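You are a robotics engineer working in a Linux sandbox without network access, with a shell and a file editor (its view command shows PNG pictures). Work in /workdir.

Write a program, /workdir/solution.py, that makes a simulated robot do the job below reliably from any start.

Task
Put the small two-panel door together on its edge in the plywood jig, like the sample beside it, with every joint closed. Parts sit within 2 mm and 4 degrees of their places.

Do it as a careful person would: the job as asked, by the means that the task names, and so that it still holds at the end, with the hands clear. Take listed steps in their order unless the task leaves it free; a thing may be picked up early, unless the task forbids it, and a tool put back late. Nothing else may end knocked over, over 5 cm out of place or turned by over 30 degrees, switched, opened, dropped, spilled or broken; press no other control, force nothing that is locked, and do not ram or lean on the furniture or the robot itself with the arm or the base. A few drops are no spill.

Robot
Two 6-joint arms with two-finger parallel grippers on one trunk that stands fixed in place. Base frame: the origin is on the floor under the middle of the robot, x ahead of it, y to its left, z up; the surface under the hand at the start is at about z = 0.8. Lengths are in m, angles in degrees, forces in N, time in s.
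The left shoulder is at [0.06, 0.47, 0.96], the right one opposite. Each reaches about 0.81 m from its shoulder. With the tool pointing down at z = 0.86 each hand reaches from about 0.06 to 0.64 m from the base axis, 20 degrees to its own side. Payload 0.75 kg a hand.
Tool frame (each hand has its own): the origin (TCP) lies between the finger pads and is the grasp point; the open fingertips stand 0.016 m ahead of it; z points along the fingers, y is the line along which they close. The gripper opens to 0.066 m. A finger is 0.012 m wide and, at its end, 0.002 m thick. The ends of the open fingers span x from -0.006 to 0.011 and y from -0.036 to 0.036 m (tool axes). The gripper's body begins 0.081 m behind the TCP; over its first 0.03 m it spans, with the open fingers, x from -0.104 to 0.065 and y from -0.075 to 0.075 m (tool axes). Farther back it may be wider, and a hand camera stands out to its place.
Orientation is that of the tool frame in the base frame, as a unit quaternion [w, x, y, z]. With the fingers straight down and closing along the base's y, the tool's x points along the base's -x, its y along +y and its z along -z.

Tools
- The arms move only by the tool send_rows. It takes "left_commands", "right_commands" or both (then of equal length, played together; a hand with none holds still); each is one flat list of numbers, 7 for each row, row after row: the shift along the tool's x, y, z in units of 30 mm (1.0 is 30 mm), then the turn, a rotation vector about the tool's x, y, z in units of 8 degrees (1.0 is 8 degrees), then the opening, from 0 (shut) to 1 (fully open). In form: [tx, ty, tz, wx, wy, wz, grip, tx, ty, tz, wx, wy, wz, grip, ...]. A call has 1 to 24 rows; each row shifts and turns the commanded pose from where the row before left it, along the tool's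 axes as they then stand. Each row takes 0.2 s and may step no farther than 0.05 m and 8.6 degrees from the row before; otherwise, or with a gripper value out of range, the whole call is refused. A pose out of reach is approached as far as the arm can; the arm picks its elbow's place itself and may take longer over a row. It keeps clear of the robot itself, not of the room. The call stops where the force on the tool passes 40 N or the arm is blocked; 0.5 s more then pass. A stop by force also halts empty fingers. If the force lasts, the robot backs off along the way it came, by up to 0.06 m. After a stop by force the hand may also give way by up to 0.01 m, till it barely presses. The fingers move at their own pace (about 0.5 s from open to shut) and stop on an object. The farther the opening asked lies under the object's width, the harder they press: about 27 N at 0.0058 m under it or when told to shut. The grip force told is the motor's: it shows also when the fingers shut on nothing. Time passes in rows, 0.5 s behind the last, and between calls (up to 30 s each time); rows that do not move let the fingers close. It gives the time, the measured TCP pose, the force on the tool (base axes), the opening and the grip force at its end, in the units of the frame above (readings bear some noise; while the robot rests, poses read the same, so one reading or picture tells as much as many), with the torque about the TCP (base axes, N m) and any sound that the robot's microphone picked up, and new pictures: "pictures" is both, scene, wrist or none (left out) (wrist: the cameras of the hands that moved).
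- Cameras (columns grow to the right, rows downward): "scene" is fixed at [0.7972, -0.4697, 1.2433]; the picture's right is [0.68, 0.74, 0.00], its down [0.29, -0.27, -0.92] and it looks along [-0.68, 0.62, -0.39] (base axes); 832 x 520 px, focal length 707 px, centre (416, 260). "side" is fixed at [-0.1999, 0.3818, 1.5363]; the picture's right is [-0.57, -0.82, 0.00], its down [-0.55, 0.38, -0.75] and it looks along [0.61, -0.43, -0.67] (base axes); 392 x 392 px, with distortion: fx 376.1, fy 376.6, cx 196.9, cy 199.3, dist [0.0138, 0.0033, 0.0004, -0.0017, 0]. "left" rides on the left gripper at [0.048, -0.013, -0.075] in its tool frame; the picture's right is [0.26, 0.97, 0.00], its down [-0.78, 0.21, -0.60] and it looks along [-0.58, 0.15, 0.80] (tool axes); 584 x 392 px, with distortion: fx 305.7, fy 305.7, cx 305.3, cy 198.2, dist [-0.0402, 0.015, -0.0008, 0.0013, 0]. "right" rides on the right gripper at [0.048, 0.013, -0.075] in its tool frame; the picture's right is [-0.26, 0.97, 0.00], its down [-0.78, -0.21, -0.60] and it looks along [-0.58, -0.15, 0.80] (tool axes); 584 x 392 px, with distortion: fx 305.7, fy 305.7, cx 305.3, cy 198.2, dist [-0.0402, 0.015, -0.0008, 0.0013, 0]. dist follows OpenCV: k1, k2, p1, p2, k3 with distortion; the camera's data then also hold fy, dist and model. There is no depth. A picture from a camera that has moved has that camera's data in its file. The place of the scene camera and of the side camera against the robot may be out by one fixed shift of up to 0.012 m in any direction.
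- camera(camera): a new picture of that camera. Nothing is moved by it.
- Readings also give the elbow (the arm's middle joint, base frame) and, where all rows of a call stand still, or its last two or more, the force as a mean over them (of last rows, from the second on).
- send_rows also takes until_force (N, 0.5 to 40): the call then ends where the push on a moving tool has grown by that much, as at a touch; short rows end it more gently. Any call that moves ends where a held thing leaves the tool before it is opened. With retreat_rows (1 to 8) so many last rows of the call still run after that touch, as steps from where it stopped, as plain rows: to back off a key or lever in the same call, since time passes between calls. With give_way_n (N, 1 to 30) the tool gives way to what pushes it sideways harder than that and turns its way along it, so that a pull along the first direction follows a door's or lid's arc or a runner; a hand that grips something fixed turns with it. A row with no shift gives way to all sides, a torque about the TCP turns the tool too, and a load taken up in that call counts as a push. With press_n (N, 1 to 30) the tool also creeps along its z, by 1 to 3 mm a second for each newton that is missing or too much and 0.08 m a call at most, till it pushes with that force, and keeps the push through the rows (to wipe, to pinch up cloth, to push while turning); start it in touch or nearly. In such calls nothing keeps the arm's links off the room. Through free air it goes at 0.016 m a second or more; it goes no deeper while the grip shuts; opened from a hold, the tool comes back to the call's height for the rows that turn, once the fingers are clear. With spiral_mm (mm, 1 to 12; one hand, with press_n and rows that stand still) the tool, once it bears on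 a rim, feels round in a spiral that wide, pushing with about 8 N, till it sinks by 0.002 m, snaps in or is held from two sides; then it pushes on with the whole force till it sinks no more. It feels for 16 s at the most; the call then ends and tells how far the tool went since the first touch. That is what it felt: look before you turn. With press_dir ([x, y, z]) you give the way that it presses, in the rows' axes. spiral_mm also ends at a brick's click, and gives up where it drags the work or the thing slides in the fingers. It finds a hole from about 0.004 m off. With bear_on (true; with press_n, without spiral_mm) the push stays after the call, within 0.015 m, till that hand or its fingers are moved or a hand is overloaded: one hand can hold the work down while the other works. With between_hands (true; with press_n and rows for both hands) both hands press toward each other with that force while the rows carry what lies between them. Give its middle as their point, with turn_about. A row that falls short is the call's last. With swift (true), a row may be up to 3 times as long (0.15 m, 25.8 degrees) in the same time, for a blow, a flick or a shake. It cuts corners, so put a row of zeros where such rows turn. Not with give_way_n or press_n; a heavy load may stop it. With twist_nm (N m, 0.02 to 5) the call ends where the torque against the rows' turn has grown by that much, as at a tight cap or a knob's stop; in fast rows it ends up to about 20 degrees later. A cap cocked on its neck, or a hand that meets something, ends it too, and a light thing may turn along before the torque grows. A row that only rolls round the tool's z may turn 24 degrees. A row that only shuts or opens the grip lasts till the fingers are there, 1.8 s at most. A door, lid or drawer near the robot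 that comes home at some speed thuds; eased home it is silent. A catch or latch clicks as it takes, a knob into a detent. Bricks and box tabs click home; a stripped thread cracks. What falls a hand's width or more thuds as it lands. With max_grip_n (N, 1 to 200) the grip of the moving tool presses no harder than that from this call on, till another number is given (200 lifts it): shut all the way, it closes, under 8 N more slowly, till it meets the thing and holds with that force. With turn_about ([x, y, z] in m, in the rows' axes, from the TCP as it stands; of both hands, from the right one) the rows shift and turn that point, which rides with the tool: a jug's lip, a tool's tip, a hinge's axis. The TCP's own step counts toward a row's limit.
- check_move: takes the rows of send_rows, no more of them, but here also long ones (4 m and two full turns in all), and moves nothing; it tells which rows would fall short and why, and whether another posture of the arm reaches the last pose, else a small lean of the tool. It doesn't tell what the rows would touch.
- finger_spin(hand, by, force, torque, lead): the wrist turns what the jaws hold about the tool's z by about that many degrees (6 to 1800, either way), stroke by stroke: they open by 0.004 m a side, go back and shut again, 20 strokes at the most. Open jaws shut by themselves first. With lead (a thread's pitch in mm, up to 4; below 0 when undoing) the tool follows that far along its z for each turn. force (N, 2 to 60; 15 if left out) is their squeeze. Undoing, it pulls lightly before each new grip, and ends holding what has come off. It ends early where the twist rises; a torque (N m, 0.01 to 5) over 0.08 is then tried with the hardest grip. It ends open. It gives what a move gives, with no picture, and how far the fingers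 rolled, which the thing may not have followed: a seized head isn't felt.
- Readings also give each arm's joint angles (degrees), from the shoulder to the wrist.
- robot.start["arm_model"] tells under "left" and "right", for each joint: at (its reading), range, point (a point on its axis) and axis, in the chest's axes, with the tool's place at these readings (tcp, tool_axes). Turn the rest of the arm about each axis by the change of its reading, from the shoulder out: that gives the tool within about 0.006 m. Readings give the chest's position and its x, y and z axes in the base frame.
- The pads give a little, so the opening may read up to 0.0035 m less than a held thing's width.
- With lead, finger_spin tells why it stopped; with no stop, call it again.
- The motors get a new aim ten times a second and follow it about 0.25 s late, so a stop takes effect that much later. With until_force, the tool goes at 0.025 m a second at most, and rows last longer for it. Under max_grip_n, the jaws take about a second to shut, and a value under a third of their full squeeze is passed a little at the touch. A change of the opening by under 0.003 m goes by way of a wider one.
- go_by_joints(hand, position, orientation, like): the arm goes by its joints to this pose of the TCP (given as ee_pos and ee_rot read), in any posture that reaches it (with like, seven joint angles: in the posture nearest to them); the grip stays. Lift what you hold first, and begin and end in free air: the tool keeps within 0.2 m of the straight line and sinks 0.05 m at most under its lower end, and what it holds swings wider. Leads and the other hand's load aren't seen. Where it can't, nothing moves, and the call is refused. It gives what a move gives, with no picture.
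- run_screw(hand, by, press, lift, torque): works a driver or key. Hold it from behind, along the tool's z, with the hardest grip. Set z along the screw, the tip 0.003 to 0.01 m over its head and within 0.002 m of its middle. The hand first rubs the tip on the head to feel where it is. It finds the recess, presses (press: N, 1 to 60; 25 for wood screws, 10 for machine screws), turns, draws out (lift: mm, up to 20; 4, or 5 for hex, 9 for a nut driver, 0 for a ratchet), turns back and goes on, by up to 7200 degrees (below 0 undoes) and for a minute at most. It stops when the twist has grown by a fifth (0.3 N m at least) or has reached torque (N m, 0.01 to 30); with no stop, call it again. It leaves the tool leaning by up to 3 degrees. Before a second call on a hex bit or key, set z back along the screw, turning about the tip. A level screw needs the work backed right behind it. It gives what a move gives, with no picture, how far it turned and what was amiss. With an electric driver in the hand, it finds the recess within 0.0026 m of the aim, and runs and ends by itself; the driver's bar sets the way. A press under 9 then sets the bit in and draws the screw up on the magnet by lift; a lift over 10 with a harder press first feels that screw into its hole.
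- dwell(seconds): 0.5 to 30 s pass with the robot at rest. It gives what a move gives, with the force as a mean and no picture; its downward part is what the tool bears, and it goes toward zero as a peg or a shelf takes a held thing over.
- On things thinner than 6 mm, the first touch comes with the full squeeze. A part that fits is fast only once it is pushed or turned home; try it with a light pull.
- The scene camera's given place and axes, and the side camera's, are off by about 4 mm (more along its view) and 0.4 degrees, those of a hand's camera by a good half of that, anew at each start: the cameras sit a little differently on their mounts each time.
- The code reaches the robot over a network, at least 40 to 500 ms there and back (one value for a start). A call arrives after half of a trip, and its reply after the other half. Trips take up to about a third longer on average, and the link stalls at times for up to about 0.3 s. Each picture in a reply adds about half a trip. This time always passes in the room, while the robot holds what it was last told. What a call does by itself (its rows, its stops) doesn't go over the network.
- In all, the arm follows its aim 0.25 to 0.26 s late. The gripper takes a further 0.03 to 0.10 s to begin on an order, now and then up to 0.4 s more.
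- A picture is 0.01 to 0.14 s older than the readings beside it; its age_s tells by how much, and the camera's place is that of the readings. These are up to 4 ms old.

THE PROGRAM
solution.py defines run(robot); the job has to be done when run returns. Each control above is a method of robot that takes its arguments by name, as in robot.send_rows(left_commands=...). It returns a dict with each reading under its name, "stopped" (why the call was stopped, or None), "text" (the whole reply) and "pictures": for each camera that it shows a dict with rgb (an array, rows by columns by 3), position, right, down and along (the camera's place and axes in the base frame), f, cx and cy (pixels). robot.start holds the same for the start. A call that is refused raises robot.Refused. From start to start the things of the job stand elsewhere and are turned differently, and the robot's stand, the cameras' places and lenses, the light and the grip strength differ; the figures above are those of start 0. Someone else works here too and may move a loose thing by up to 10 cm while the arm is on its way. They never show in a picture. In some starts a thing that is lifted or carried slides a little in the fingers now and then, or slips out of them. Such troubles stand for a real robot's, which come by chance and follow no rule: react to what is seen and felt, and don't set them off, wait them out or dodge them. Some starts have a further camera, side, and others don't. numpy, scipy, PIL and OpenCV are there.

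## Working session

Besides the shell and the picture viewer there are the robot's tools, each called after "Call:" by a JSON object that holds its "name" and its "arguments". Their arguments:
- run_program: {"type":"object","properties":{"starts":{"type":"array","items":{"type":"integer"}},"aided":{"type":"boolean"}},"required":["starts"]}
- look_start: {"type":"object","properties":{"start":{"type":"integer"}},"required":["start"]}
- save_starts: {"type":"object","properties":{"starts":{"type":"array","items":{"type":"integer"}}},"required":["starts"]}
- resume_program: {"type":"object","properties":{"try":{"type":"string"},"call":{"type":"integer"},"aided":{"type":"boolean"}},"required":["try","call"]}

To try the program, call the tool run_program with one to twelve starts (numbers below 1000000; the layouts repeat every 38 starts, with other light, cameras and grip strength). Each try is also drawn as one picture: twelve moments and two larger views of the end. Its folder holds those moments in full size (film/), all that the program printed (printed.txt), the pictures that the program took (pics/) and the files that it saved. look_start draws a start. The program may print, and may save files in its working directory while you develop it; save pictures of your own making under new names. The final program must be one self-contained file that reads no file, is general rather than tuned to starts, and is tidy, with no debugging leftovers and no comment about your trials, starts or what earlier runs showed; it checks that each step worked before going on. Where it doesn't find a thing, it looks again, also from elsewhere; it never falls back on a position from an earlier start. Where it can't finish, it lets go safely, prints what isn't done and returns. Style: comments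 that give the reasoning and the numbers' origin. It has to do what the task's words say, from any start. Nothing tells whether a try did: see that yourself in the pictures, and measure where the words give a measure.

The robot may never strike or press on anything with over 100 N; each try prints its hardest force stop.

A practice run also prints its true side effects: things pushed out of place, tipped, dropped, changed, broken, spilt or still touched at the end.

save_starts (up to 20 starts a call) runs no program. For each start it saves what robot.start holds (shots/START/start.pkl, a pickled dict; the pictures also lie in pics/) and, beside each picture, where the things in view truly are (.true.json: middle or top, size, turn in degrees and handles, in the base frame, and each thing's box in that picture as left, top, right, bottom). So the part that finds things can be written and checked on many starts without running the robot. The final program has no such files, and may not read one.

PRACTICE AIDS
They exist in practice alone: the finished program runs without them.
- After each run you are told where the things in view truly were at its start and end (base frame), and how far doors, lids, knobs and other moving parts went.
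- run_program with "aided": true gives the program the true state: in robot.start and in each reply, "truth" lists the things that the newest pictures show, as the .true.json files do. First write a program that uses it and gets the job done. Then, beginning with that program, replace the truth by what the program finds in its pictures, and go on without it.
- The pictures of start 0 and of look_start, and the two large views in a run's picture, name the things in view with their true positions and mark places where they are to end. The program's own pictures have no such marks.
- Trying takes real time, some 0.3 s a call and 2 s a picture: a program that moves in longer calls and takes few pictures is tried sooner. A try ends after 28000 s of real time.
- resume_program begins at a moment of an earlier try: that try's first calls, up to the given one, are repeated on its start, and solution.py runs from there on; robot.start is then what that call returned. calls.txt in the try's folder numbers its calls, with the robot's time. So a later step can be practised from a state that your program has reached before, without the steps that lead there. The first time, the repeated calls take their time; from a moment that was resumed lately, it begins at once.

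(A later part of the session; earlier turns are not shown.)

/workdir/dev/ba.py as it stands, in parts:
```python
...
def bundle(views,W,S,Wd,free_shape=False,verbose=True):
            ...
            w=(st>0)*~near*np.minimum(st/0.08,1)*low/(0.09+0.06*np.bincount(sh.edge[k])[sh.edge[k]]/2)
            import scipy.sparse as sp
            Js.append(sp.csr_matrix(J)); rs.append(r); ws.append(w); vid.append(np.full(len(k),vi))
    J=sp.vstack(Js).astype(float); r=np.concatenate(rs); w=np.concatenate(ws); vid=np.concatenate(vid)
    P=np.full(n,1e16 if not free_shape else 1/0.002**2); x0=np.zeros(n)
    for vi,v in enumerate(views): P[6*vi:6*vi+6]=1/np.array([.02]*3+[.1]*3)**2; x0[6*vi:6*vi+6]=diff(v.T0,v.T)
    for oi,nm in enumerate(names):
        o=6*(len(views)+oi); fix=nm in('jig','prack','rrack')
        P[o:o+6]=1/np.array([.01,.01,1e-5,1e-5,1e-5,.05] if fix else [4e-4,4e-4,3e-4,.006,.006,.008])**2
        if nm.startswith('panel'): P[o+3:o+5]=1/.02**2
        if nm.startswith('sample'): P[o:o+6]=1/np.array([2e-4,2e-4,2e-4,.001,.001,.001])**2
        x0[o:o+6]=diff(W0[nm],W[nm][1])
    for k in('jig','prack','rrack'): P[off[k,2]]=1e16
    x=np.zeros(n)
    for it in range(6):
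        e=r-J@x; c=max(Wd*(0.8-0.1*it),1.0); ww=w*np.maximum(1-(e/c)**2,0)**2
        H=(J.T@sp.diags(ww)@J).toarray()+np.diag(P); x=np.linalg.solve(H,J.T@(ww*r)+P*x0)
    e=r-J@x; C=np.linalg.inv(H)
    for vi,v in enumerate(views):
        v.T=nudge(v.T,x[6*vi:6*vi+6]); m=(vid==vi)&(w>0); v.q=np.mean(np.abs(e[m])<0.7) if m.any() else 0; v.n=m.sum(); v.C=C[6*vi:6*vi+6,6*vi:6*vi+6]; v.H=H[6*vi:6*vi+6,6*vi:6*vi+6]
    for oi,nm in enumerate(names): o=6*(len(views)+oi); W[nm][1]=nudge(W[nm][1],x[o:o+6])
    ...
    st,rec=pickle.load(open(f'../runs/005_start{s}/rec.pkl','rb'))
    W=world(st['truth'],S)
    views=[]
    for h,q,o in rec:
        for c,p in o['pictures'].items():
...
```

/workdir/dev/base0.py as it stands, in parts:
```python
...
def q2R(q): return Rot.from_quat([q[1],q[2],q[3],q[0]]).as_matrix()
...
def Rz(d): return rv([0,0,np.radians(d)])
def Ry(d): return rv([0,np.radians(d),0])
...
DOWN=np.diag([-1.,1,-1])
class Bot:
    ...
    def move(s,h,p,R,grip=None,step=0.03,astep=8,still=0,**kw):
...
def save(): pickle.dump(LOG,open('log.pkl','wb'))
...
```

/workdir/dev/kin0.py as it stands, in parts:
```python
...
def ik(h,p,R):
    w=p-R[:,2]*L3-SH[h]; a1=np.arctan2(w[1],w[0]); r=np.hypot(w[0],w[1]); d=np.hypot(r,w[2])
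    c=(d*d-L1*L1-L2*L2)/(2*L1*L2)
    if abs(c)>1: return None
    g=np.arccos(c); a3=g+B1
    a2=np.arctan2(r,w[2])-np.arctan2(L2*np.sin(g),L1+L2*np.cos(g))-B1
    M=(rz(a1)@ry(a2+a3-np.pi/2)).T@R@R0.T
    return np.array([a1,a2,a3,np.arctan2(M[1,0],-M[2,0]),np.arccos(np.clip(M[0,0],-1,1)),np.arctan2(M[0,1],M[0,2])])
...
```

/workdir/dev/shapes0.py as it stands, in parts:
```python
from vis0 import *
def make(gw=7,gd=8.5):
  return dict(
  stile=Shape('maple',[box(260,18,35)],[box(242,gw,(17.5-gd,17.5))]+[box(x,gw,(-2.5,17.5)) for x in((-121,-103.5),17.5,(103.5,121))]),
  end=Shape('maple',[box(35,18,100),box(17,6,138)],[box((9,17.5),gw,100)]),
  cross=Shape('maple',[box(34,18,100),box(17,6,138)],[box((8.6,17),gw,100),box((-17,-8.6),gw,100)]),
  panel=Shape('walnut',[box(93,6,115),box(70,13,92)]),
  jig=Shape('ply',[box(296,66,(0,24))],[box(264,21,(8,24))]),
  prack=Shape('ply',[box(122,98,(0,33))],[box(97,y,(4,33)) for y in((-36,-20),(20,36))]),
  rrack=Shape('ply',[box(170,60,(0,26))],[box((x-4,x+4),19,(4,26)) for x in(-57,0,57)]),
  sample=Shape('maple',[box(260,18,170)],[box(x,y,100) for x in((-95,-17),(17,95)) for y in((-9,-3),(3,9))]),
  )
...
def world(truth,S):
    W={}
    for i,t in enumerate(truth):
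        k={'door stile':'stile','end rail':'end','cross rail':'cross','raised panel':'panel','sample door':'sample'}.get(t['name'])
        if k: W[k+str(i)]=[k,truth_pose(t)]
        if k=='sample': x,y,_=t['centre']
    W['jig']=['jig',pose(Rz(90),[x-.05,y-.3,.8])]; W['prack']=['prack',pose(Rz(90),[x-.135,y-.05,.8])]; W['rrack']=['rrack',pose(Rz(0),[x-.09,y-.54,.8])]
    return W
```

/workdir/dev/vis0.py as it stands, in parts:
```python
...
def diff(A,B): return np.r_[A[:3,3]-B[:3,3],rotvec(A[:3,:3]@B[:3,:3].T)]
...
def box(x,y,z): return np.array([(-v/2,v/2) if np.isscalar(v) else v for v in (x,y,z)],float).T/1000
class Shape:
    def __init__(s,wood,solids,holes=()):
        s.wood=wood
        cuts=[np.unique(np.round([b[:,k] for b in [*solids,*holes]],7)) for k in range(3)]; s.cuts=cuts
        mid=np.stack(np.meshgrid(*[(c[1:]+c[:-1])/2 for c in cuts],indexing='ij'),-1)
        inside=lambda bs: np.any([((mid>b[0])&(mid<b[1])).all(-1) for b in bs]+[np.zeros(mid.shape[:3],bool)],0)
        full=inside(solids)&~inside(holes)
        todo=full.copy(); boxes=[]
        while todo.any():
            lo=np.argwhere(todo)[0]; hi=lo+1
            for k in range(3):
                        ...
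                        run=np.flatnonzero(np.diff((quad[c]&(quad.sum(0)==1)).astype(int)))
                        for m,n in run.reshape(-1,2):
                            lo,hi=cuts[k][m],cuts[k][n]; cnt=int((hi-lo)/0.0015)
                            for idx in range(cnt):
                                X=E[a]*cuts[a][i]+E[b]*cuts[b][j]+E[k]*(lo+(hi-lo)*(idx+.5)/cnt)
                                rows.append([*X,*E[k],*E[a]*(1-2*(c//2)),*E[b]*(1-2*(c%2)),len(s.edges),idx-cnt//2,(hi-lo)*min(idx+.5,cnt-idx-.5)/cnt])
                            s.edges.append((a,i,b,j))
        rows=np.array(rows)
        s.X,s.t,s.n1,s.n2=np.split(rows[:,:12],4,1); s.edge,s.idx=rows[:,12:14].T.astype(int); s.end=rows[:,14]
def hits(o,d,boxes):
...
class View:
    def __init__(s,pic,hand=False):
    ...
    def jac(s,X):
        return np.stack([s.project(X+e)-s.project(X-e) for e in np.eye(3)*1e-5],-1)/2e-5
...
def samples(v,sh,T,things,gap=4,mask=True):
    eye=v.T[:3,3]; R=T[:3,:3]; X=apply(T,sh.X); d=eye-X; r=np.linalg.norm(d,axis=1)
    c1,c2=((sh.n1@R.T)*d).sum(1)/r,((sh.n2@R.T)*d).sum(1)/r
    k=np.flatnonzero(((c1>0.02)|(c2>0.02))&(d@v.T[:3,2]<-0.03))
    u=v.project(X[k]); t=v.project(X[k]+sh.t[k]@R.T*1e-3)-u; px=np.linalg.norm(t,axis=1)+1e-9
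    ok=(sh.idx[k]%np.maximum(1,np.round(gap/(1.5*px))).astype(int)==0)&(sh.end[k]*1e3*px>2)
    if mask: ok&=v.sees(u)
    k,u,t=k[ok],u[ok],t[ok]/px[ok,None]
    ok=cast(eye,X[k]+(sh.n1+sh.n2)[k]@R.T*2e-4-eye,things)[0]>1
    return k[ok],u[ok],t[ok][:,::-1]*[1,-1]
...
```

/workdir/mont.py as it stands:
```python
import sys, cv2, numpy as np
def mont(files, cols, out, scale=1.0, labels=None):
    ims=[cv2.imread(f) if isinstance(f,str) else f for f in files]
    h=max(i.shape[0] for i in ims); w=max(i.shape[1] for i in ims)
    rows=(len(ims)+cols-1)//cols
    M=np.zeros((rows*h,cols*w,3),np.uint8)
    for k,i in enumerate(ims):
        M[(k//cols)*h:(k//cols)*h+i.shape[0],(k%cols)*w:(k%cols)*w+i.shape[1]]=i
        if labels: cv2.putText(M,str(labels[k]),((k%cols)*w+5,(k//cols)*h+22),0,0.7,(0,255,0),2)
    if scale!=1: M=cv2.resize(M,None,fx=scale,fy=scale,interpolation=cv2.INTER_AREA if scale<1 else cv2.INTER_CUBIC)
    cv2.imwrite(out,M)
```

```bash
cd /workdir/dev; python3 - <<'EOF'
import re
s=open('shapes0.py').read()
a=s.index('def make'); b=s.index('def Rz')
s=s[:a]+'''def make(gw=6.6,gd=8.5):
  return dict(
  stile=Shape('maple',[box(260,18,35)],[box(244,gw,(17.5-gd,17.5))]+[box(x,gw,(-2.5,17.5)) for x in((-122,-103),18.6,(103,122))]),
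  end=Shape('maple',[box(35,18,100),box(18,5,138)],[box((9,17.5),gw,100)]),
  cross=Shape('maple',[box(34,18,100),box(18,5,138)],[box((9,17),gw,100),box((-17,-9),gw,100)]),
  panel=Shape('walnut',[box(93,5,115),box(69,13,91)]),
  jig=Shape('ply',[box(296,67,(0,28))],[box(262,20.2,(8,28))]),
  prack=Shape('ply',[box(125,100,(0,36))],[box(96.3,y,(4,36)) for y in((-35.2,-20.8),(20.8,35.2))]),
  rrack=Shape('ply',[box(170,60,(0,24))],[box((x-4,x+4),21,(4,24)) for x in(-58,0,58)]),
  sample=Shape('maple',[box(260,18,170)],[box(x,y,100) for x in((-95,-17),(17,95)) for y in((-9,-3),(3,9))]),
  )
'''+s[b:]
s=s.replace('x-.05,y-.3,','x-.045,y-.3,').replace('y-.54,','y-.535,')
open('shapes0.py','w').write(s)
s=open('ba.py').read()
s=s.replace("[4e-4,4e-4,3e-4,.006,.006,.008]","[3e-4,3e-4,1e-4,.002,.002,.006]").replace("[2e-4,2e-4,2e-4,.001,.001,.001]","[1e-4,1e-4,1e-4,.001,.001,.001]")
s=s.replace("for k in('jig','prack','rrack'): P[off[k,2]]=1e16","for k in('jig','prack','rrack'): P[off[k,2]]=1e16")
open('ba.py','w').write(s)
EOF
rm ba1.pkl; (python3 ba.py 24 | tail -26 > o24.txt &  python3 ba.py 1 | tail -26 > o1.txt; wait); cat o1.txt o24.txt
```

```text
stile0 [ 0.14 -0.02  0.88 -0.04 -0.05 -0.26]; end1 [ 0.26 -1.54 -0.01  0.09 -0.04 -0.13]; end2 [-0.   -0.25  0.07 -0.08  0.07 -0.42]; cross3 [-0.49 -0.9   0.07 -0.13 -0.14 -0.24]; panel4 [-0.37  0.36  0.04  0.02  0.21  0.02]; panel5 [ 0.45  0.1  -0.2  -0.45 -0.38 -0.18]; stile6 [-0.37  0.03  0.46  0.02  0.1  -0.23]; sample7 [ 0.05  0.25  0.72 -0.01 -0.1   0.03]; jig [-0.2  -0.33 -0.02  0.   -0.    0.05]; prack [-0.42  0.13 -0.    0.   -0.    0.03]; rrack [-0.21 -0.9   0.   -0.   -0.   -0.08]; 
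W 3 inl 0.912 mad 0.154
stile x -130.0>-130.22 -122.0>-122.37 -103.0>-103.14 -9.3>-9.57 9.3>8.87 103.0>102.46 122.0>121.95 130.0>129.71
stile y -9.0>-8.81 -3.3>-3.01 3.3>3.40 9.0>9.20
stile z -17.5>-17.08 (-2.5) 9.0>9.34 17.5>17.33
end x -17.5>-16.85 -9.0>-8.61 9.0>9.32 17.5>17.55
end y -9.0>-9.01 -3.3>-3.45 -2.5>-2.68 2.5>1.70 3.3>3.30 9.0>8.02
end z -69.0>-68.65 -50.0>-49.81 50.0>49.39 69.0>68.14
cross x -17.0>-16.55 -9.0>-8.48 9.0>8.92 17.0>16.98
cross y -9.0>-9.17 -3.3>-3.27 -2.5>-2.17 2.5>1.42 3.3>3.23 9.0>7.79
cross z -69.0>-68.05 -50.0>-49.23 50.0>49.92 69.0>69.04
panel x -46.5>-45.94 -34.5>-34.20 34.5>33.96 46.5>45.75
panel y -6.5>-6.22 -2.5>-2.43 2.5>2.38 6.5>6.25
panel z (-57.5) (-45.5) 45.5>44.29 57.5>56.51
jig x -148.0>-147.51 -131.0>-131.03 131.0>130.84 148.0>147.69
jig y -33.5>-33.55 -10.1>-10.05 10.1>10.18 33.5>33.42
jig z 0.0>0.00 (8.0) 28.0>26.60
prack x -62.5>-62.28 -48.1>-48.13 48.1>48.09 62.5>62.31
prack y -50.0>-49.83 -35.2>-35.12 -20.8>-20.89 20.8>20.78 35.2>35.26 50.0>49.82
prack z 0.0>-0.00 (4.0) 36.0>34.95
rrack x -85.0>-84.80 -62.0>-61.96 -54.0>-54.09 -4.0>-3.89 4.0>3.90 54.0>54.12 62.0>62.06 85.0>84.66
rrack y -30.0>-29.72 -10.5>-10.67 10.5>10.54 30.0>29.84
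rrack z 0.0>0.00 (4.0) 24.0>22.94
sample x -130.0>-129.58 -95.0>-94.56 -17.0>-17.19 17.0>17.31 95.0>94.80 130.0>129.52
sample y -9.0>-9.16 (-3.0) (3.0) 9.0>8.78
sample z -85.0>-85.60 -50.0>-49.97 50.0>49.26 85.0>84.50
stile0 [-0.23  0.39  0.82 -0.    0.02  0.16]; end1 [ 0.24 -0.61  0.09 -0.02 -0.06  0.14]; end2 [ 0.14 -1.14  0.03  0.06 -0.05 -0.35]; cross3 [-0.42 -1.44 -0.19  0.08 -0.17  0.19]; panel4 [-0.2   0.49 -0.02  0.17  0.    0.05]; panel5 [ 0.39  0.28 -0.12 -0.04 -0.35  0.06]; stile6 [-0.17  0.2   0.4   0.02  0.13  0.26]; sample7 [ 0.02  0.2   0.68 -0.04  0.02  0.01]; jig [ 0.01 -0.17 -0.02 -0.   -0.    0.02]; prack [-0.26  0.21 -0.    0.   -0.    0.02]; rrack [-0.11 -0.62  0.   -0.   -0.   -0.05]; 
W 3 inl 0.93 mad 0.129
stile x -130.0>-130.31 -122.0>-122.59 -103.0>-103.12 -9.3>-9.66 9.3>8.92 103.0>102.34 122.0>121.80 130.0>129.50
stile y -9.0>-9.17 -3.3>-3.46 3.3>3.11 9.0>8.86
stile z -17.5>-17.18 (-2.5) 9.0>9.55 17.5>17.44
end x -17.5>-17.20 -9.0>-9.06 9.0>8.81 17.5>17.22
end y -9.0>-8.89 -3.3>-4.82 -2.5>-2.30 2.5>1.83 3.3>3.49 9.0>8.18
end z -69.0>-68.48 -50.0>-49.68 50.0>49.63 69.0>68.44
cross x -17.0>-16.71 -9.0>-8.37 9.0>8.29 17.0>16.57
cross y -9.0>-9.10 -3.3>-3.71 -2.5>-2.83 2.5>1.62 3.3>3.22 9.0>7.90
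cross z -69.0>-67.96 -50.0>-49.26 50.0>50.15 69.0>69.00
panel x -46.5>-46.06 -34.5>-33.78 34.5>33.56 46.5>45.90
panel y -6.5>-6.29 -2.5>-2.26 2.5>2.36 6.5>6.36
panel z (-57.5) (-45.5) 45.5>45.16 57.5>56.95
jig x -148.0>-147.48 -131.0>-131.01 131.0>130.94 148.0>147.54
jig y -33.5>-33.61 -10.1>-10.06 10.1>10.29 33.5>33.38
jig z 0.0>0.00 (8.0) 28.0>26.84
prack x -62.5>-62.36 -48.1>-48.35 48.1>48.30 62.5>62.39
prack y -50.0>-49.93 -35.2>-35.32 -20.8>-20.58 20.8>20.57 35.2>35.43 50.0>49.83
prack z 0.0>-0.00 (4.0) 36.0>35.16
rrack x -85.0>-84.72 -62.0>-62.05 -54.0>-54.01 -4.0>-4.01 4.0>3.99 54.0>54.00 62.0>62.08 85.0>84.73
rrack y -30.0>-29.72 -10.5>-10.73 10.5>10.64 30.0>29.81
rrack z 0.0>0.00 (4.0) 24.0>23.11
sample x -130.0>-129.80 -95.0>-94.84 -17.0>-16.86 17.0>17.12 95.0>95.29 130.0>129.73
sample y -9.0>-8.95 (-3.0) (3.0) 9.0>8.93
sample z -85.0>-85.39 -50.0>-50.19 50.0>49.61 85.0>84.76
```

```bash
cd /workdir; cat > solution.py <<'EOF'
import sys; sys.path.insert(0,'/workdir/dev')
from kin0 import *
def run(robot):
    b=Bot(robot); h='right'
    try:
        b.move('left',[0.3,0.45,1.15],DOWN)
        # very close looks at the rails and the stile
        b.move(h,[0.42,-0.25,0.95],DOWN)
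        b.move(h,[0.46,-0.195,0.87],DOWN,pictures='wrist')
        b.move(h,[0.46,-0.195,0.95],DOWN)
        b.move(h,[0.30,-0.30,0.95],Rz(-70)@DOWN)
        b.move(h,[0.32,-0.41,0.85],Rz(-70)@DOWN,pictures='wrist')
        b.move(h,[0.32,-0.42,0.90],Rz(-70)@DOWN)
        b.move(h,[0.30,-0.46,0.90],Rz(100)@Ry(-30)@DOWN)
        b.move(h,[0.30,-0.40,0.85],Rz(100)@Ry(-35)@DOWN,pictures='wrist')
        b.move(h,[0.30,-0.46,0.92],Rz(100)@Ry(-30)@DOWN)
        b.move(h,[0.30,-0.20,0.95],DOWN)
        b.move(h,[0.335,-0.13,0.872],Ry(15)@DOWN,pictures='wrist')
        b.move(h,[0.335,-0.12,0.92],Rz(90)@DOWN)
        b.move(h,[0.335,-0.10,0.862],Rz(90)@DOWN,pictures='wrist')
        b.move(h,[0.335,-0.12,0.92],Rz(90)@DOWN)
        b.move(h,[0.40,-0.14,0.92],Rz(90)@DOWN)
        b.move(h,[0.40,-0.13,0.86],Rz(90)@DOWN,pictures='both')
    finally: save()
EOF
```

```text
(no output)
```

Call:
{"name": "run_program", "arguments": {"starts": [24], "aided": true}}

```text
start 24: the program ran to its end; ended at 34 s after 17 calls; force stops 0; side effects: none; picture: runs/006_start24/film.png
truly, at the start (base frame, m): door stile middle [0.341, -0.018, 0.817], turned -94.0 degrees; end rail middle [0.466, -0.251, 0.809], turned -170.0 degrees; end rail middle [0.424, -0.334, 0.809], turned 95.0 degrees; cross rail middle [0.263, -0.35, 0.809], turned 21.0 degrees; raised panel middle [0.282, 0.22, 0.861], turned -90.0 degrees; raised panel middle [0.338, 0.22, 0.861], turned -90.0 degrees; door stile middle [0.239, -0.019, 0.817], turned -91.0 degrees; sample door middle [0.445, 0.27, 0.897], turned -90.0 degrees; paper-wrapped board middle [0.702, 0.062, 0.815], turned -90.0 degrees; small pigeonhole drawer middle [0.75, 0.09, 0.857], turned -178.0 degrees
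truly, at the end (base frame, m): door stile middle [0.341, -0.018, 0.817], turned -94.0 degrees; end rail middle [0.466, -0.251, 0.809], turned -170.0 degrees; end rail middle [0.424, -0.334, 0.809], turned 95.0 degrees; cross rail middle [0.263, -0.35, 0.809], turned 21.0 degrees; raised panel middle [0.282, 0.22, 0.861], turned -90.0 degrees; raised panel middle [0.338, 0.22, 0.861], turned -90.0 degrees; door stile middle [0.239, -0.019, 0.817], turned -91.0 degrees; small pigeonhole drawer middle [0.74, -0.152, 0.857], turned -1.0 degrees; sample door middle [0.445, 0.27, 0.897], turned -90.0 degrees; paper-wrapped board middle [0.702, 0.062, 0.815], turned -90.0 degrees; small framed panel middle [0.78, -0.025, 0.892], turned -94.0 degrees; small pigeonhole drawer middle [0.75, 0.09, 0.857], turned -178.0 degrees; dyed maple slat middle [0.559, -0.545, 0.828], turned -90.0 degrees
```

```bash
cd /workdir; python3 -c "
from mont import *
import glob
f=sorted(glob.glob('runs/006_start24/pics/*right.png'))[1:]
print(f)
mont([cv2.imread(x)[:300] for x in f],2,'v/a.png',scale=1.6)"
```

```text
['runs/006_start24/pics/004_right.png', 'runs/006_start24/pics/008_right.png', 'runs/006_start24/pics/012_right.png', 'runs/006_start24/pics/016_right.png', 'runs/006_start24/pics/018_right.png', 'runs/006_start24/pics/022_right.png']
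```

View /workdir/v/a.png

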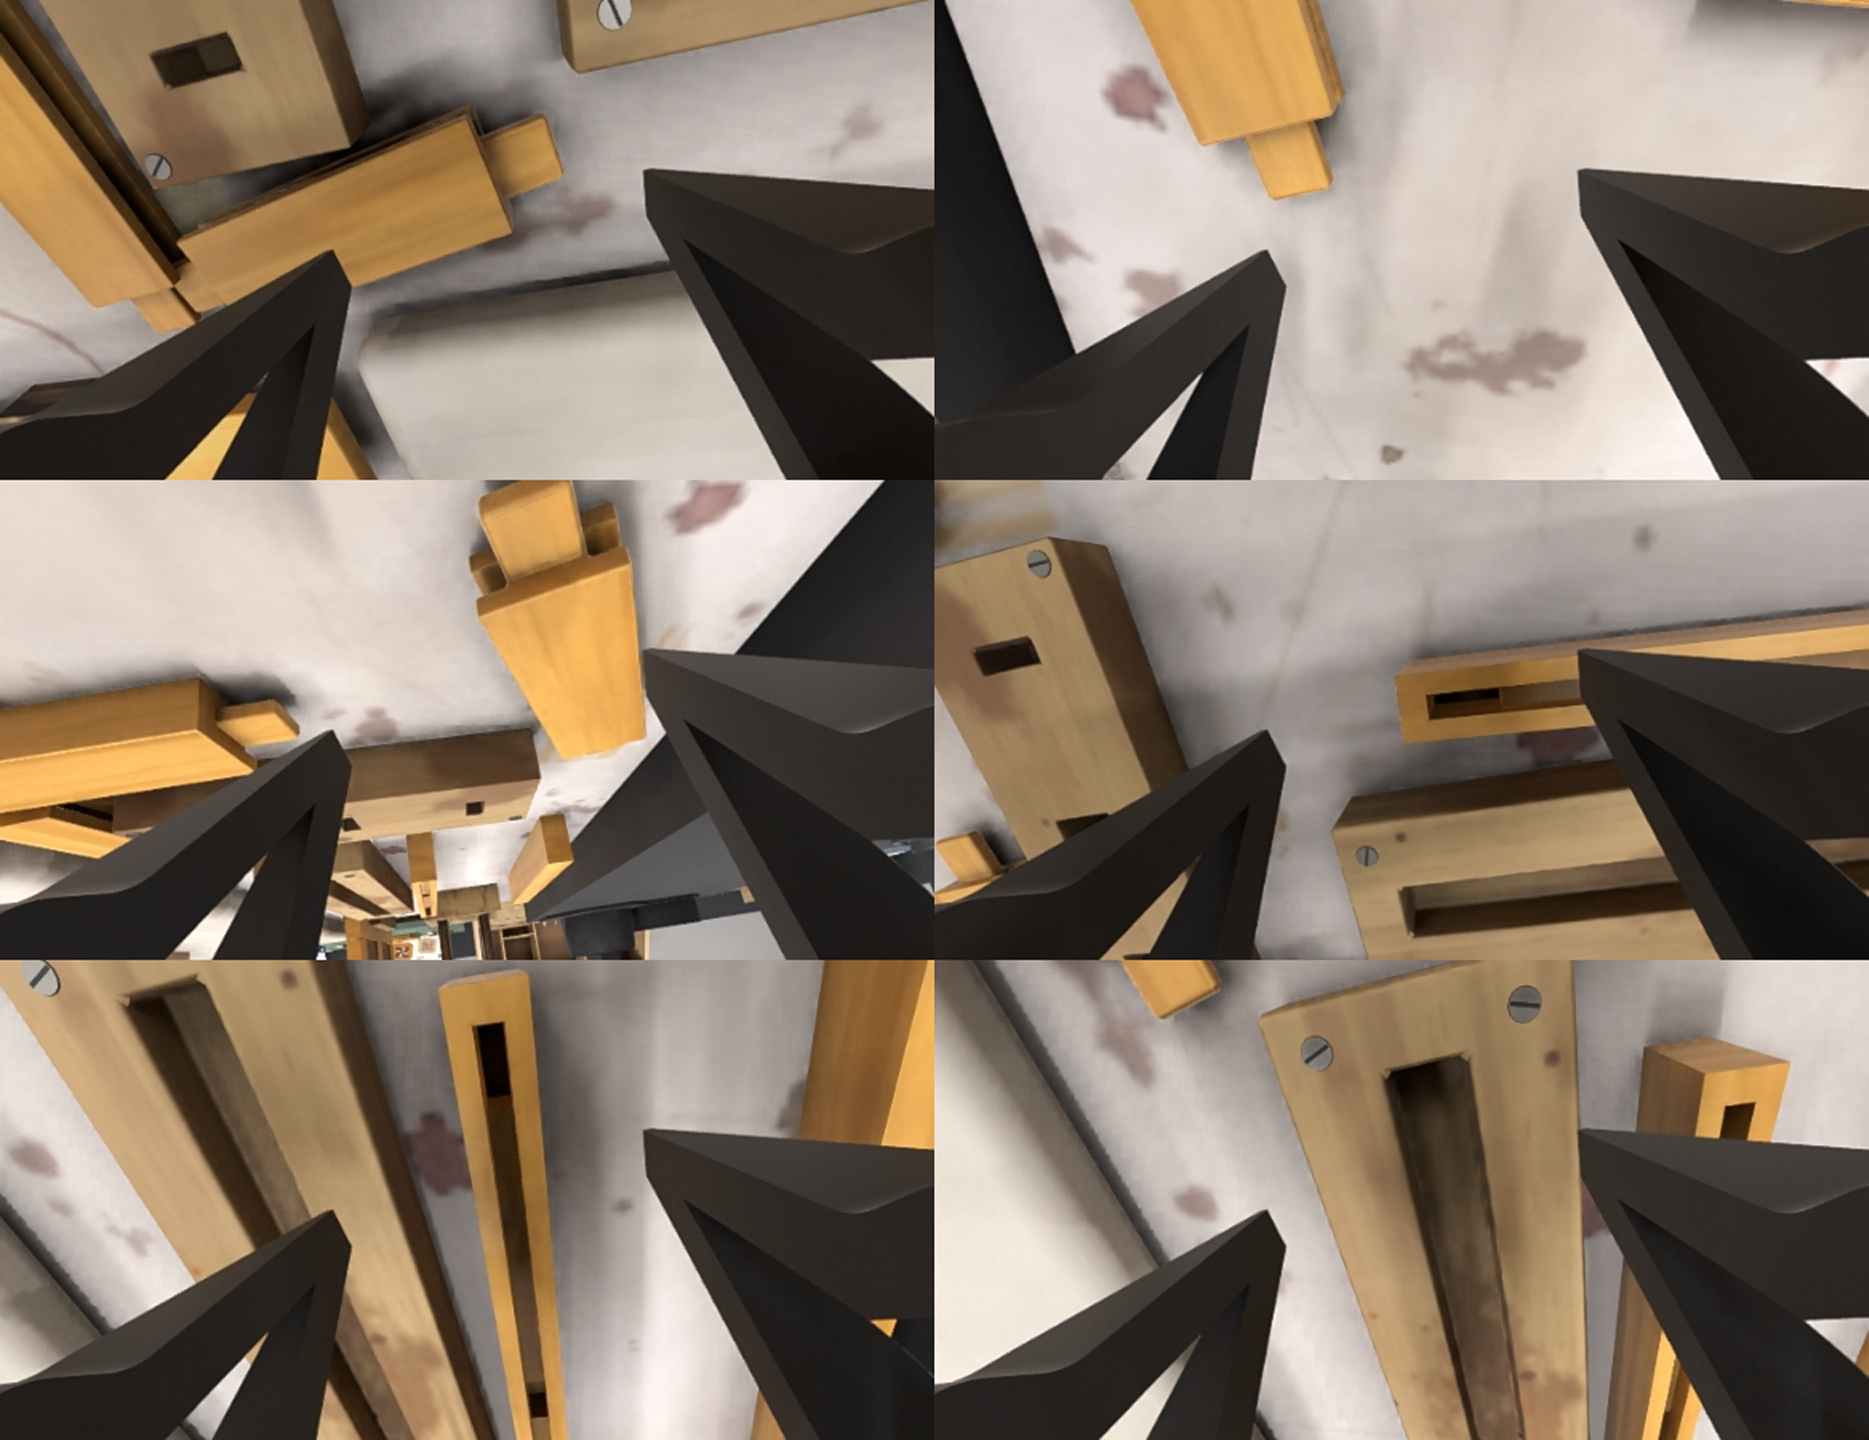

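```bash
cd /workdir/dev; python3 - <<'EOF'
s=open('vis0.py').read()
s=s.replace("def __init__(s,wood,solids,holes=()):\n        s.wood=wood","def __init__(s,wood,solids,holes=(),ease=0):\n        s.wood=wood; s.ease=ease/1000")
s=s.replace("s.end=rows[:,14]","s.end=rows[:,14]; s.X=s.X-s.ease*(s.n1+s.n2)")
s=s.replace("(sh.n1+sh.n2)[k]@R.T*2e-4","(sh.n1+sh.n2)[k]@R.T*(2e-4+sh.ease)")
open('vis0.py','w').write(s)
s=open('shapes0.py').read()
a=s.index('def make'); b=s.index('def Rz')
s=s[:a]+'''def make(gw=6.4,gd=8.5):
  return dict(
  stile=Shape('maple',[box(260,18,35)],[box(244.4,gw,(17.5-gd,17.5))]+[box(x,gw,(-2.5,17.5)) for x in((-122.2,-102.8),18.6,(102.8,122.2))]),
  end=Shape('maple',[box(35,18,100),box(18.4,5.2,138)],[box((9.2,17.5),gw,100)],0.35),
  cross=Shape('maple',[box(34,18,100),box(17.6,5.2,138)],[box((8.8,17),gw,100),box((-17,-8.8),gw,100)],0.35),
  panel=Shape('walnut',[box(93,5.2,115),box(68.5,13,90.5)],ease=0.3),
  jig=Shape('ply',[box(296,67.4,(0,27))],[box(262,20,(8,27))],0.15),
  prack=Shape('ply',[box(125,100,(0,35))],[box(96.3,y,(4,35)) for y in((-35.2,-20.8),(20.8,35.2))],0.15),
  rrack=Shape('ply',[box(170,60,(0,23))],[box((x-3.8,x+3.8),21,(4,23)) for x in(-58,0,58)],0.15),
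  sample=Shape('maple',[box(260,18,170)],[box(x,y,100) for x in((-95,-17),(17,95)) for y in((-9,-3),(3,9))],0.1),
  )
'''+s[b:]
open('shapes0.py','w').write(s)
s=open('ba.py').read()
s=s.replace("R=Rz","R=Rz").replace("W=world(st['truth'],S)","W=world(st['truth'],S)\n    for k,x in W.items():\n        if k.startswith('stile'): x[1][2,3]=0.8175")
open('ba.py','w').write(s)
EOF
(python3 ba.py 24 | tail -26 > o24.txt; python3 ba.py 12 | tail -26 > o12.txt) &  python3 ba.py 1 | tail -26 > o1.txt; wait; paste -d'\n' o1.txt o12.txt o24.txt | cut -c1-420 | grep -v "rack\b [xy]\|^sample [xy]"
cat > km.py <<'EOF'
from kin0 import *
from vis0 import diff,pose
np.set_printoptions(linewidth=200,suppress=True,precision=2)
def data(s,h):
    V=pickle.load(open(f'ba{s}.pkl','rb'))[2]; out=[]
    for cam,o,qc,T0,T,H,qual in V:
        if cam!=h or qual<0.6: continue
        p=np.array(o[h+'_ee_pos']); q=ik(h,p,q2R(o[h+'_ee_rot'])); J=jac(h,q)
        J[:3]+=np.cross(J[3:].T,T0[:3,3]-p).T
        out.append((q,qc,J,diff(T,T0),H,T0,o))
    return out
if __name__=='__main__':
  for s,h in((24,'right'),):
    for q,qc,J,d,H,T0,o in data(s,h): print(np.degrees(q).round(0),d*[1e3,1e3,1e3,57.3,57.3,57.3],np.degrees(np.linalg.solve(J,d)),np.degrees(q-qc))
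EOF
python3 km.py
```

```text
stile0 [ 0.24 -0.03 -0.32 -0.03 -0.05 -0.26]; end1 [ 0.38 -0.92 -0.37 -0.01  0.04 -0.19]; end2 [-0.17 -0.26 -0.29  0.    0.07 -0.4 ]; cross3 [-0.44 -0.38 -0.39 -0.08  0.03 -0.14]; panel4 [-0.11  0.17 -0.06  0.05 -0.1  -0.  ]; panel5 [ 0.28  0.11 -0.33 -0.13 -0.38 -0.06]; stile6 [-0.17  0.01 -0.58 -0.02  0.11 -0.22]; sample7 [ 0.01  0.15 -0.14  0.01 -0.13  0.01]; jig [-0.08 -0.35 -0.01  0.    0.    0.02]; prack [-0.23
stile0 [ 0.25 -0.1  -0.29  0.02 -0.15 -0.43]; end1 [-0.19 -1.22 -0.27 -0.13  0.01 -0.02]; end2 [-0.07 -0.47 -0.3  -0.08  0.05  0.33]; cross3 [-0.07 -0.9  -0.43 -0.14 -0.    0.32]; panel4 [-0.25  0.02 -0.04 -0.1  -0.05 -0.07]; panel5 [ 0.02  0.09 -0.33 -0.22 -0.07 -0.13]; stile6 [-0.28  0.11 -0.49 -0.01  0.08 -0.04]; sample7 [ 0.07  0.28 -0.    0.04 -0.15  0.05]; jig [ 0.08 -0.28 -0.01  0.    0.    0.01]; prack [-0.31
stile0 [-0.18  0.41 -0.41  0.    0.02  0.16]; end1 [ 0.02 -0.4  -0.34 -0.1  -0.03  0.07]; end2 [-0.1  -0.64 -0.42  0.01 -0.09 -0.3 ]; cross3 [-0.03 -0.86 -0.52 -0.05  0.    0.2 ]; panel4 [ 0.06  0.25 -0.16  0.02 -0.13 -0.04]; panel5 [ 0.25  0.17 -0.31  0.05 -0.21  0.19]; stile6 [ 0.08  0.3  -0.56 -0.09  0.19  0.29]; sample7 [-0.02  0.08 -0.21  0.   -0.02  0.02]; jig [ 0.07 -0.16 -0.    0.    0.   -0.01]; prack [-0.07
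W 3 inl 0.914 mad 0.155
W 3 inl 0.912 mad 0.167
W 3 inl 0.929 mad 0.128
stile x -130.0>-130.21 -122.2>-122.36 -102.8>-103.12 -9.3>-9.55 9.3>8.86 102.8>102.46 122.2>121.97 130.0>129.71
stile x -130.0>-130.41 -122.2>-122.43 -102.8>-103.29 -9.3>-9.68 9.3>8.90 102.8>102.35 122.2>121.83 130.0>129.50
stile x -130.0>-130.35 -122.2>-122.62 -102.8>-103.14 -9.3>-9.66 9.3>8.93 102.8>102.33 122.2>121.81 130.0>129.50
stile y -9.0>-8.82 -3.2>-3.01 3.2>3.40 9.0>9.19
stile y -9.0>-8.82 -3.2>-2.90 3.2>3.42 9.0>9.29
stile y -9.0>-9.17 -3.2>-3.46 3.2>3.11 9.0>8.85
stile z -17.5>-16.97 (-2.5) 9.0>9.19 17.5>17.22
stile z -17.5>-17.04 (-2.5) 9.0>9.42 17.5>17.21
stile z -17.5>-17.11 (-2.5) 9.0>9.46 17.5>17.35
end x -17.5>-17.20 -9.2>-8.94 9.2>9.66 17.5>17.87
end x -17.5>-17.48 -9.2>-9.21 9.2>9.41 17.5>17.58
end x -17.5>-17.55 -9.2>-9.41 9.2>9.16 17.5>17.58
end y -9.0>-9.02 -3.2>-2.89 -2.6>-2.82 2.6>2.34 3.2>3.15 9.0>8.70
end y -9.0>-9.34 -3.2>-3.29 -2.6>-2.65 2.6>2.16 3.2>2.97 9.0>8.52
end y -9.0>-8.97 -3.2>-4.04 -2.6>-2.47 2.6>2.50 3.2>3.47 9.0>8.85
end z -69.0>-69.00 -50.0>-50.16 50.0>49.72 69.0>68.47
end z -69.0>-68.51 -50.0>-49.63 50.0>50.35 69.0>69.14
end z -69.0>-68.84 -50.0>-50.08 50.0>49.98 69.0>68.75
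cross x -17.0>-16.90 -8.8>-8.88 8.8>9.24 17.0>17.32
cross x -17.0>-17.11 -8.8>-8.98 8.8>8.79 17.0>17.13
cross x -17.0>-17.06 -8.8>-8.70 8.8>8.68 17.0>16.93
cross y -9.0>-9.27 -3.2>-2.63 -2.6>-2.18 2.6>2.13 3.2>3.21 9.0>8.46
cross y -9.0>-9.11 -3.2>-4.35 -2.6>-2.51 2.6>2.16 3.2>3.22 9.0>8.33
cross y -9.0>-9.07 -3.2>-3.69 -2.6>-2.82 2.6>2.32 3.2>3.23 9.0>8.62
cross z -69.0>-68.34 -50.0>-49.54 50.0>50.28 69.0>69.37
cross z -69.0>-68.81 -50.0>-50.13 50.0>49.94 69.0>68.50
cross z -69.0>-68.36 -50.0>-49.61 50.0>50.50 69.0>69.26
panel x -46.5>-46.15 -34.2>-34.43 34.2>34.18 46.5>46.03
panel x -46.5>-46.26 -34.2>-34.48 34.2>34.18 46.5>45.66
panel x -46.5>-46.34 -34.2>-33.92 34.2>33.84 46.5>46.15
panel y -6.5>-6.52 -2.6>-2.72 2.6>2.67 6.5>6.38
panel y -6.5>-6.49 -2.6>-2.68 2.6>2.73 6.5>6.31
panel y -6.5>-6.57 -2.6>-2.45 2.6>2.76 6.5>6.57
panel z (-57.5) (-45.2) 45.2>45.13 57.5>57.24
panel z (-57.5) (-45.2) 45.2>45.27 57.5>57.53
panel z (-57.5) (-45.2) 45.2>45.94 57.5>57.58
jig x -148.0>-147.65 -131.0>-130.88 131.0>130.68 148.0>147.84
jig x -148.0>-147.63 -131.0>-130.78 131.0>130.49 148.0>147.91
jig x -148.0>-147.65 -131.0>-130.87 131.0>130.80 148.0>147.71
jig y -33.7>-33.70 -10.0>-9.90 10.0>10.03 33.7>33.57
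jig y -33.7>-33.71 -10.0>-9.85 10.0>9.97 33.7>33.58
jig y -33.7>-33.76 -10.0>-9.91 10.0>10.14 33.7>33.53
jig z 0.0>0.00 (8.0) 27.0>27.07
jig z 0.0>0.00 (8.0) 27.0>27.04
jig z 0.0>0.00 (8.0) 27.0>27.32
prack z 0.0>-0.00 (4.0) 35.0>35.43
prack z 0.0>0.00 (4.0) 35.0>35.50
prack z 0.0>0.00 (4.0) 35.0>35.65
rrack z 0.0>0.00 (4.0) 23.0>23.40
rrack z 0.0>0.00 (4.0) 23.0>23.33
rrack z 0.0>0.00 (4.0) 23.0>23.59
sample z -85.0>-85.34 -50.0>-49.56 50.0>49.49 85.0>84.92
sample z -85.0>-85.12 -50.0>-49.40 50.0>49.60 85.0>85.05
sample z -85.0>-85.17 -50.0>-49.77 50.0>49.85 85.0>85.19
[ 53.   2. 108.  -6.  50.  88.] [ 2.07 -3.92 -2.39 -2.89  0.01  2.5 ] [-0.43  0.76 -1.11 -0.65  2.42 -3.12] [ 0.08 -0.34 -0.3  -0.09  0.51  0.06]
[ 44. -11. 124.  -5.  71. 124.] [ 1.25 -2.03 -0.54 -2.35  0.76  2.77] [-0.18  0.96 -1.15 -1.43  2.15 -2.57] [-0.07  0.38 -0.25  0.15 -0.47 -0.71]
[  60.   30.   62.    8.   86. -162.] [ 5.47  0.42 -0.47 -2.45  0.03  2.76] [-0.47  1.75 -3.11 -1.1   3.93 -2.66] [-0.22 -0.41  0.56 -0.23 -0.2   0.03]
[ 52.  44.  42. -14. 108. -73.] [ 6.89 -1.09  4.42 -2.5   1.45  1.57] [-0.4   2.44 -4.71 -1.28  4.49 -3.35] [ 0.02  0.12 -0.55  0.19  0.16 -0.32]
[ 28.   5. 100.  -6.  62. -85.] [ 6.79 -1.63  2.1  -2.73  1.61  2.4 ] [-0.25  1.47 -2.09 -1.    3.07 -2.79] [-0.1   0.93 -0.36  0.37  0.26 -0.4 ]
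[ 66.  32.  55. -10.  82.  15.] [ 6.   -6.07  2.46 -2.83  0.02  2.  ] [-0.52  0.84 -1.73 -0.6   2.98 -3.16] [ 0.15 -0.15  0.17 -0.2   0.22 -0.19]
[-10.  10.  94.  20.  89. -75.] [ 5.3  -1.65  1.62 -0.4   1.65  3.37] [ 0.54  1.65 -2.31 -1.27  2.98 -1.65] [-0.05  1.4  -0.56  0.51  0.32 -0.18]
[ 40.  20.  82. -14.  90. 107.] [ 1.07 -0.04  0.38 -2.47  1.35  2.14] [ 0.23  1.4  -2.26 -1.41  2.99 -2.42] [-0.27 -0.19  0.06  0.42 -0.01 -0.44]
[ 19.   6. 106.   7.  63. 101.] [ 0.46  1.44 -1.53 -1.85  1.44  3.04] [ 0.33  1.31 -1.91 -1.38  2.78 -1.89] [ 0.08  0.87 -0.26  0.06  0.23 -0.18]
[  2.  31.  58.  36.  99. 114.] [ 1.52  2.46 -0.65 -0.88  0.39  3.15] [ 0.35  2.05 -3.67 -1.03  3.29 -1.1 ] [-0.09  0.07 -0.01  0.06  0.2  -0.34]
[ 69.  44.  36. -20.  95. 153.] [ 3.5  -1.52 -0.59 -2.94 -0.01  1.39] [-0.31  2.14 -4.24 -1.09  3.93 -3.38] [ 0.21  0.37 -0.78  0.03  0.73 -0.54]
[ 34.  12. 102.  25.  57.  67.] [-0.45 -1.75 -1.28 -1.59  0.31  3.48] [-0.12  0.97 -1.6  -1.26  2.82 -2.21] [ 0.14  1.12 -0.6  -0.04  0.38  0.17]
[ 64.  13.  97. -19.  46. 142.] [ 2.95 -2.28 -3.08 -3.15 -0.96  1.85] [-0.4   0.54 -0.93 -0.7   2.2  -3.1 ] [-0.13 -0.55  0.56  0.23 -0.06 -0.57]
[ 36.  -2. 108.   7.  56. -73.] [ 6.77 -3.15  1.35 -2.68  0.94  2.96] [-0.57  1.32 -1.75 -0.82  3.09 -3.09] [-0.22  0.74 -0.34  0.58  0.06 -0.76]
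[ 49. -11. 115. -19.  70.  92.] [ 1.7  -4.19 -1.38 -2.99  0.47  2.06] [-0.24  0.78 -0.77 -1.2   1.83 -2.72] [-0.31  0.46 -0.37  0.41 -0.13 -0.5 ]
[ 62.  44.  43. -29. 107. -96.] [ 6.55  0.62  4.25 -3.03  1.12  0.86] [-0.45  2.33 -4.53 -1.49  4.06 -3.97] [ 0.09 -0.15  0.11 -0.21 -0.06  0.04]
[ 73. -16. 138. -46.  74.  41.] [ 7.78 -5.04  4.85 -3.15 -0.28  1.04] [-1.44  0.23 -0.37 -1.35  1.08 -3.38] [-0.28  0.16 -0.29 -0.    0.04 -0.19]
[ 60.  31.  56. -16.  90. -57.] [ 7.11 -2.33  4.64 -3.11  0.56  1.61] [-0.49  1.49 -2.85 -0.96  3.58 -3.26] [ 0.26 -0.25  0.26 -0.24 -0.03  0.15]
[  24.   -3.  113.   23.   54. -105.] [ 6.07 -1.08 -0.38 -2.    0.87  3.52] [-0.36  1.49 -1.79 -1.13  3.01 -2.66] [ 0.22  0.9  -0.37 -0.08  0.2   0.07]
[ 29.  53.  31.   4. 114. 110.] [ 0.49  0.38  0.78 -1.56  1.4   2.19] [ 0.21  3.87 -7.63 -1.22  5.87 -1.79] [-0.09  0.96 -1.93  0.39  1.09 -0.37]
[ 58.  17. 100.   0.  31.   7.] [ 5.38 -6.44 -1.42 -2.91 -0.44  2.84] [-0.7   0.54 -0.89  0.57  2.61 -4.49] [-0.1   1.13 -0.5  -0.09  0.65 -0.2 ]
[ 41.  29.  65.  26.  79. 161.] [ 2.24  1.57 -1.07 -1.91 -0.2   3.19] [-0.12  1.77 -3.24 -1.41  3.72 -1.83] [ 0.16  0.03 -0.2  -0.28  0.34 -0.16]
[  46.   29.   52.   -8.  100. -101.] [ 7.51 -0.7   2.52 -2.7   1.28  1.87] [-0.44  2.41 -4.22 -1.1   4.26 -3.13] [-0.15  0.37 -0.48  0.41  0.17  0.03]
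[ 64.  34.  48.   9.  97. 141.] [ 3.4  -2.27 -0.45 -2.1  -0.3   2.52] [-0.4   1.58 -3.09 -1.08  3.69 -2.54] [-0.02  0.05 -0.43 -0.68  0.22 -0.21]
[ 18.  32.  70.   3. 102.   6.] [ 4.77 -3.35  4.21 -0.52  2.18  2.46] [-0.11  1.71 -3.04 -0.86  3.7  -2.39] [-0.02  1.74 -1.03  0.43  0.28 -0.05]
[  54.   36.   64.    5.   77. -102.] [ 7.23 -0.62  2.34 -2.62  0.34  2.82] [-0.38  1.55 -3.03 -1.23  4.02 -2.67] [-0.1  -0.08 -0.24 -0.17  0.54 -0.05]
[ 24.  -2. 103.   3. 100. -16.] [ 5.19 -3.9   4.19 -1.04  1.92  2.47] [-0.23  1.26 -1.61 -1.17  2.64 -2.52] [ 0.06  0.85 -0.44  0.49 -0.48 -0.41]
[  63.   45.   40.  -12.   96. -118.] [ 5.96  0.31  2.5  -3.02  0.27  1.77] [-0.32  2.46 -4.8  -1.31  4.61 -3.2 ] [ 0.11  0.86 -1.74 -0.39  1.2  -0.08]
[-15. -55. 160.  39.  61. 108.] [ 2.53  6.02 -2.46 -1.47  1.    3.47] [ 3.23  2.44 -0.84 -1.42 -0.9  -0.55] [-0.45  0.63 -0.08  1.23  0.1  -1.43]
[  41.   32.   69.   18.   70. -136.] [ 5.87  1.55  0.5  -2.35  0.3   3.26] [-0.18  1.88 -3.54 -1.55  4.22 -1.96] [-0.25  0.08 -0.4   0.29  0.61  0.08]
```

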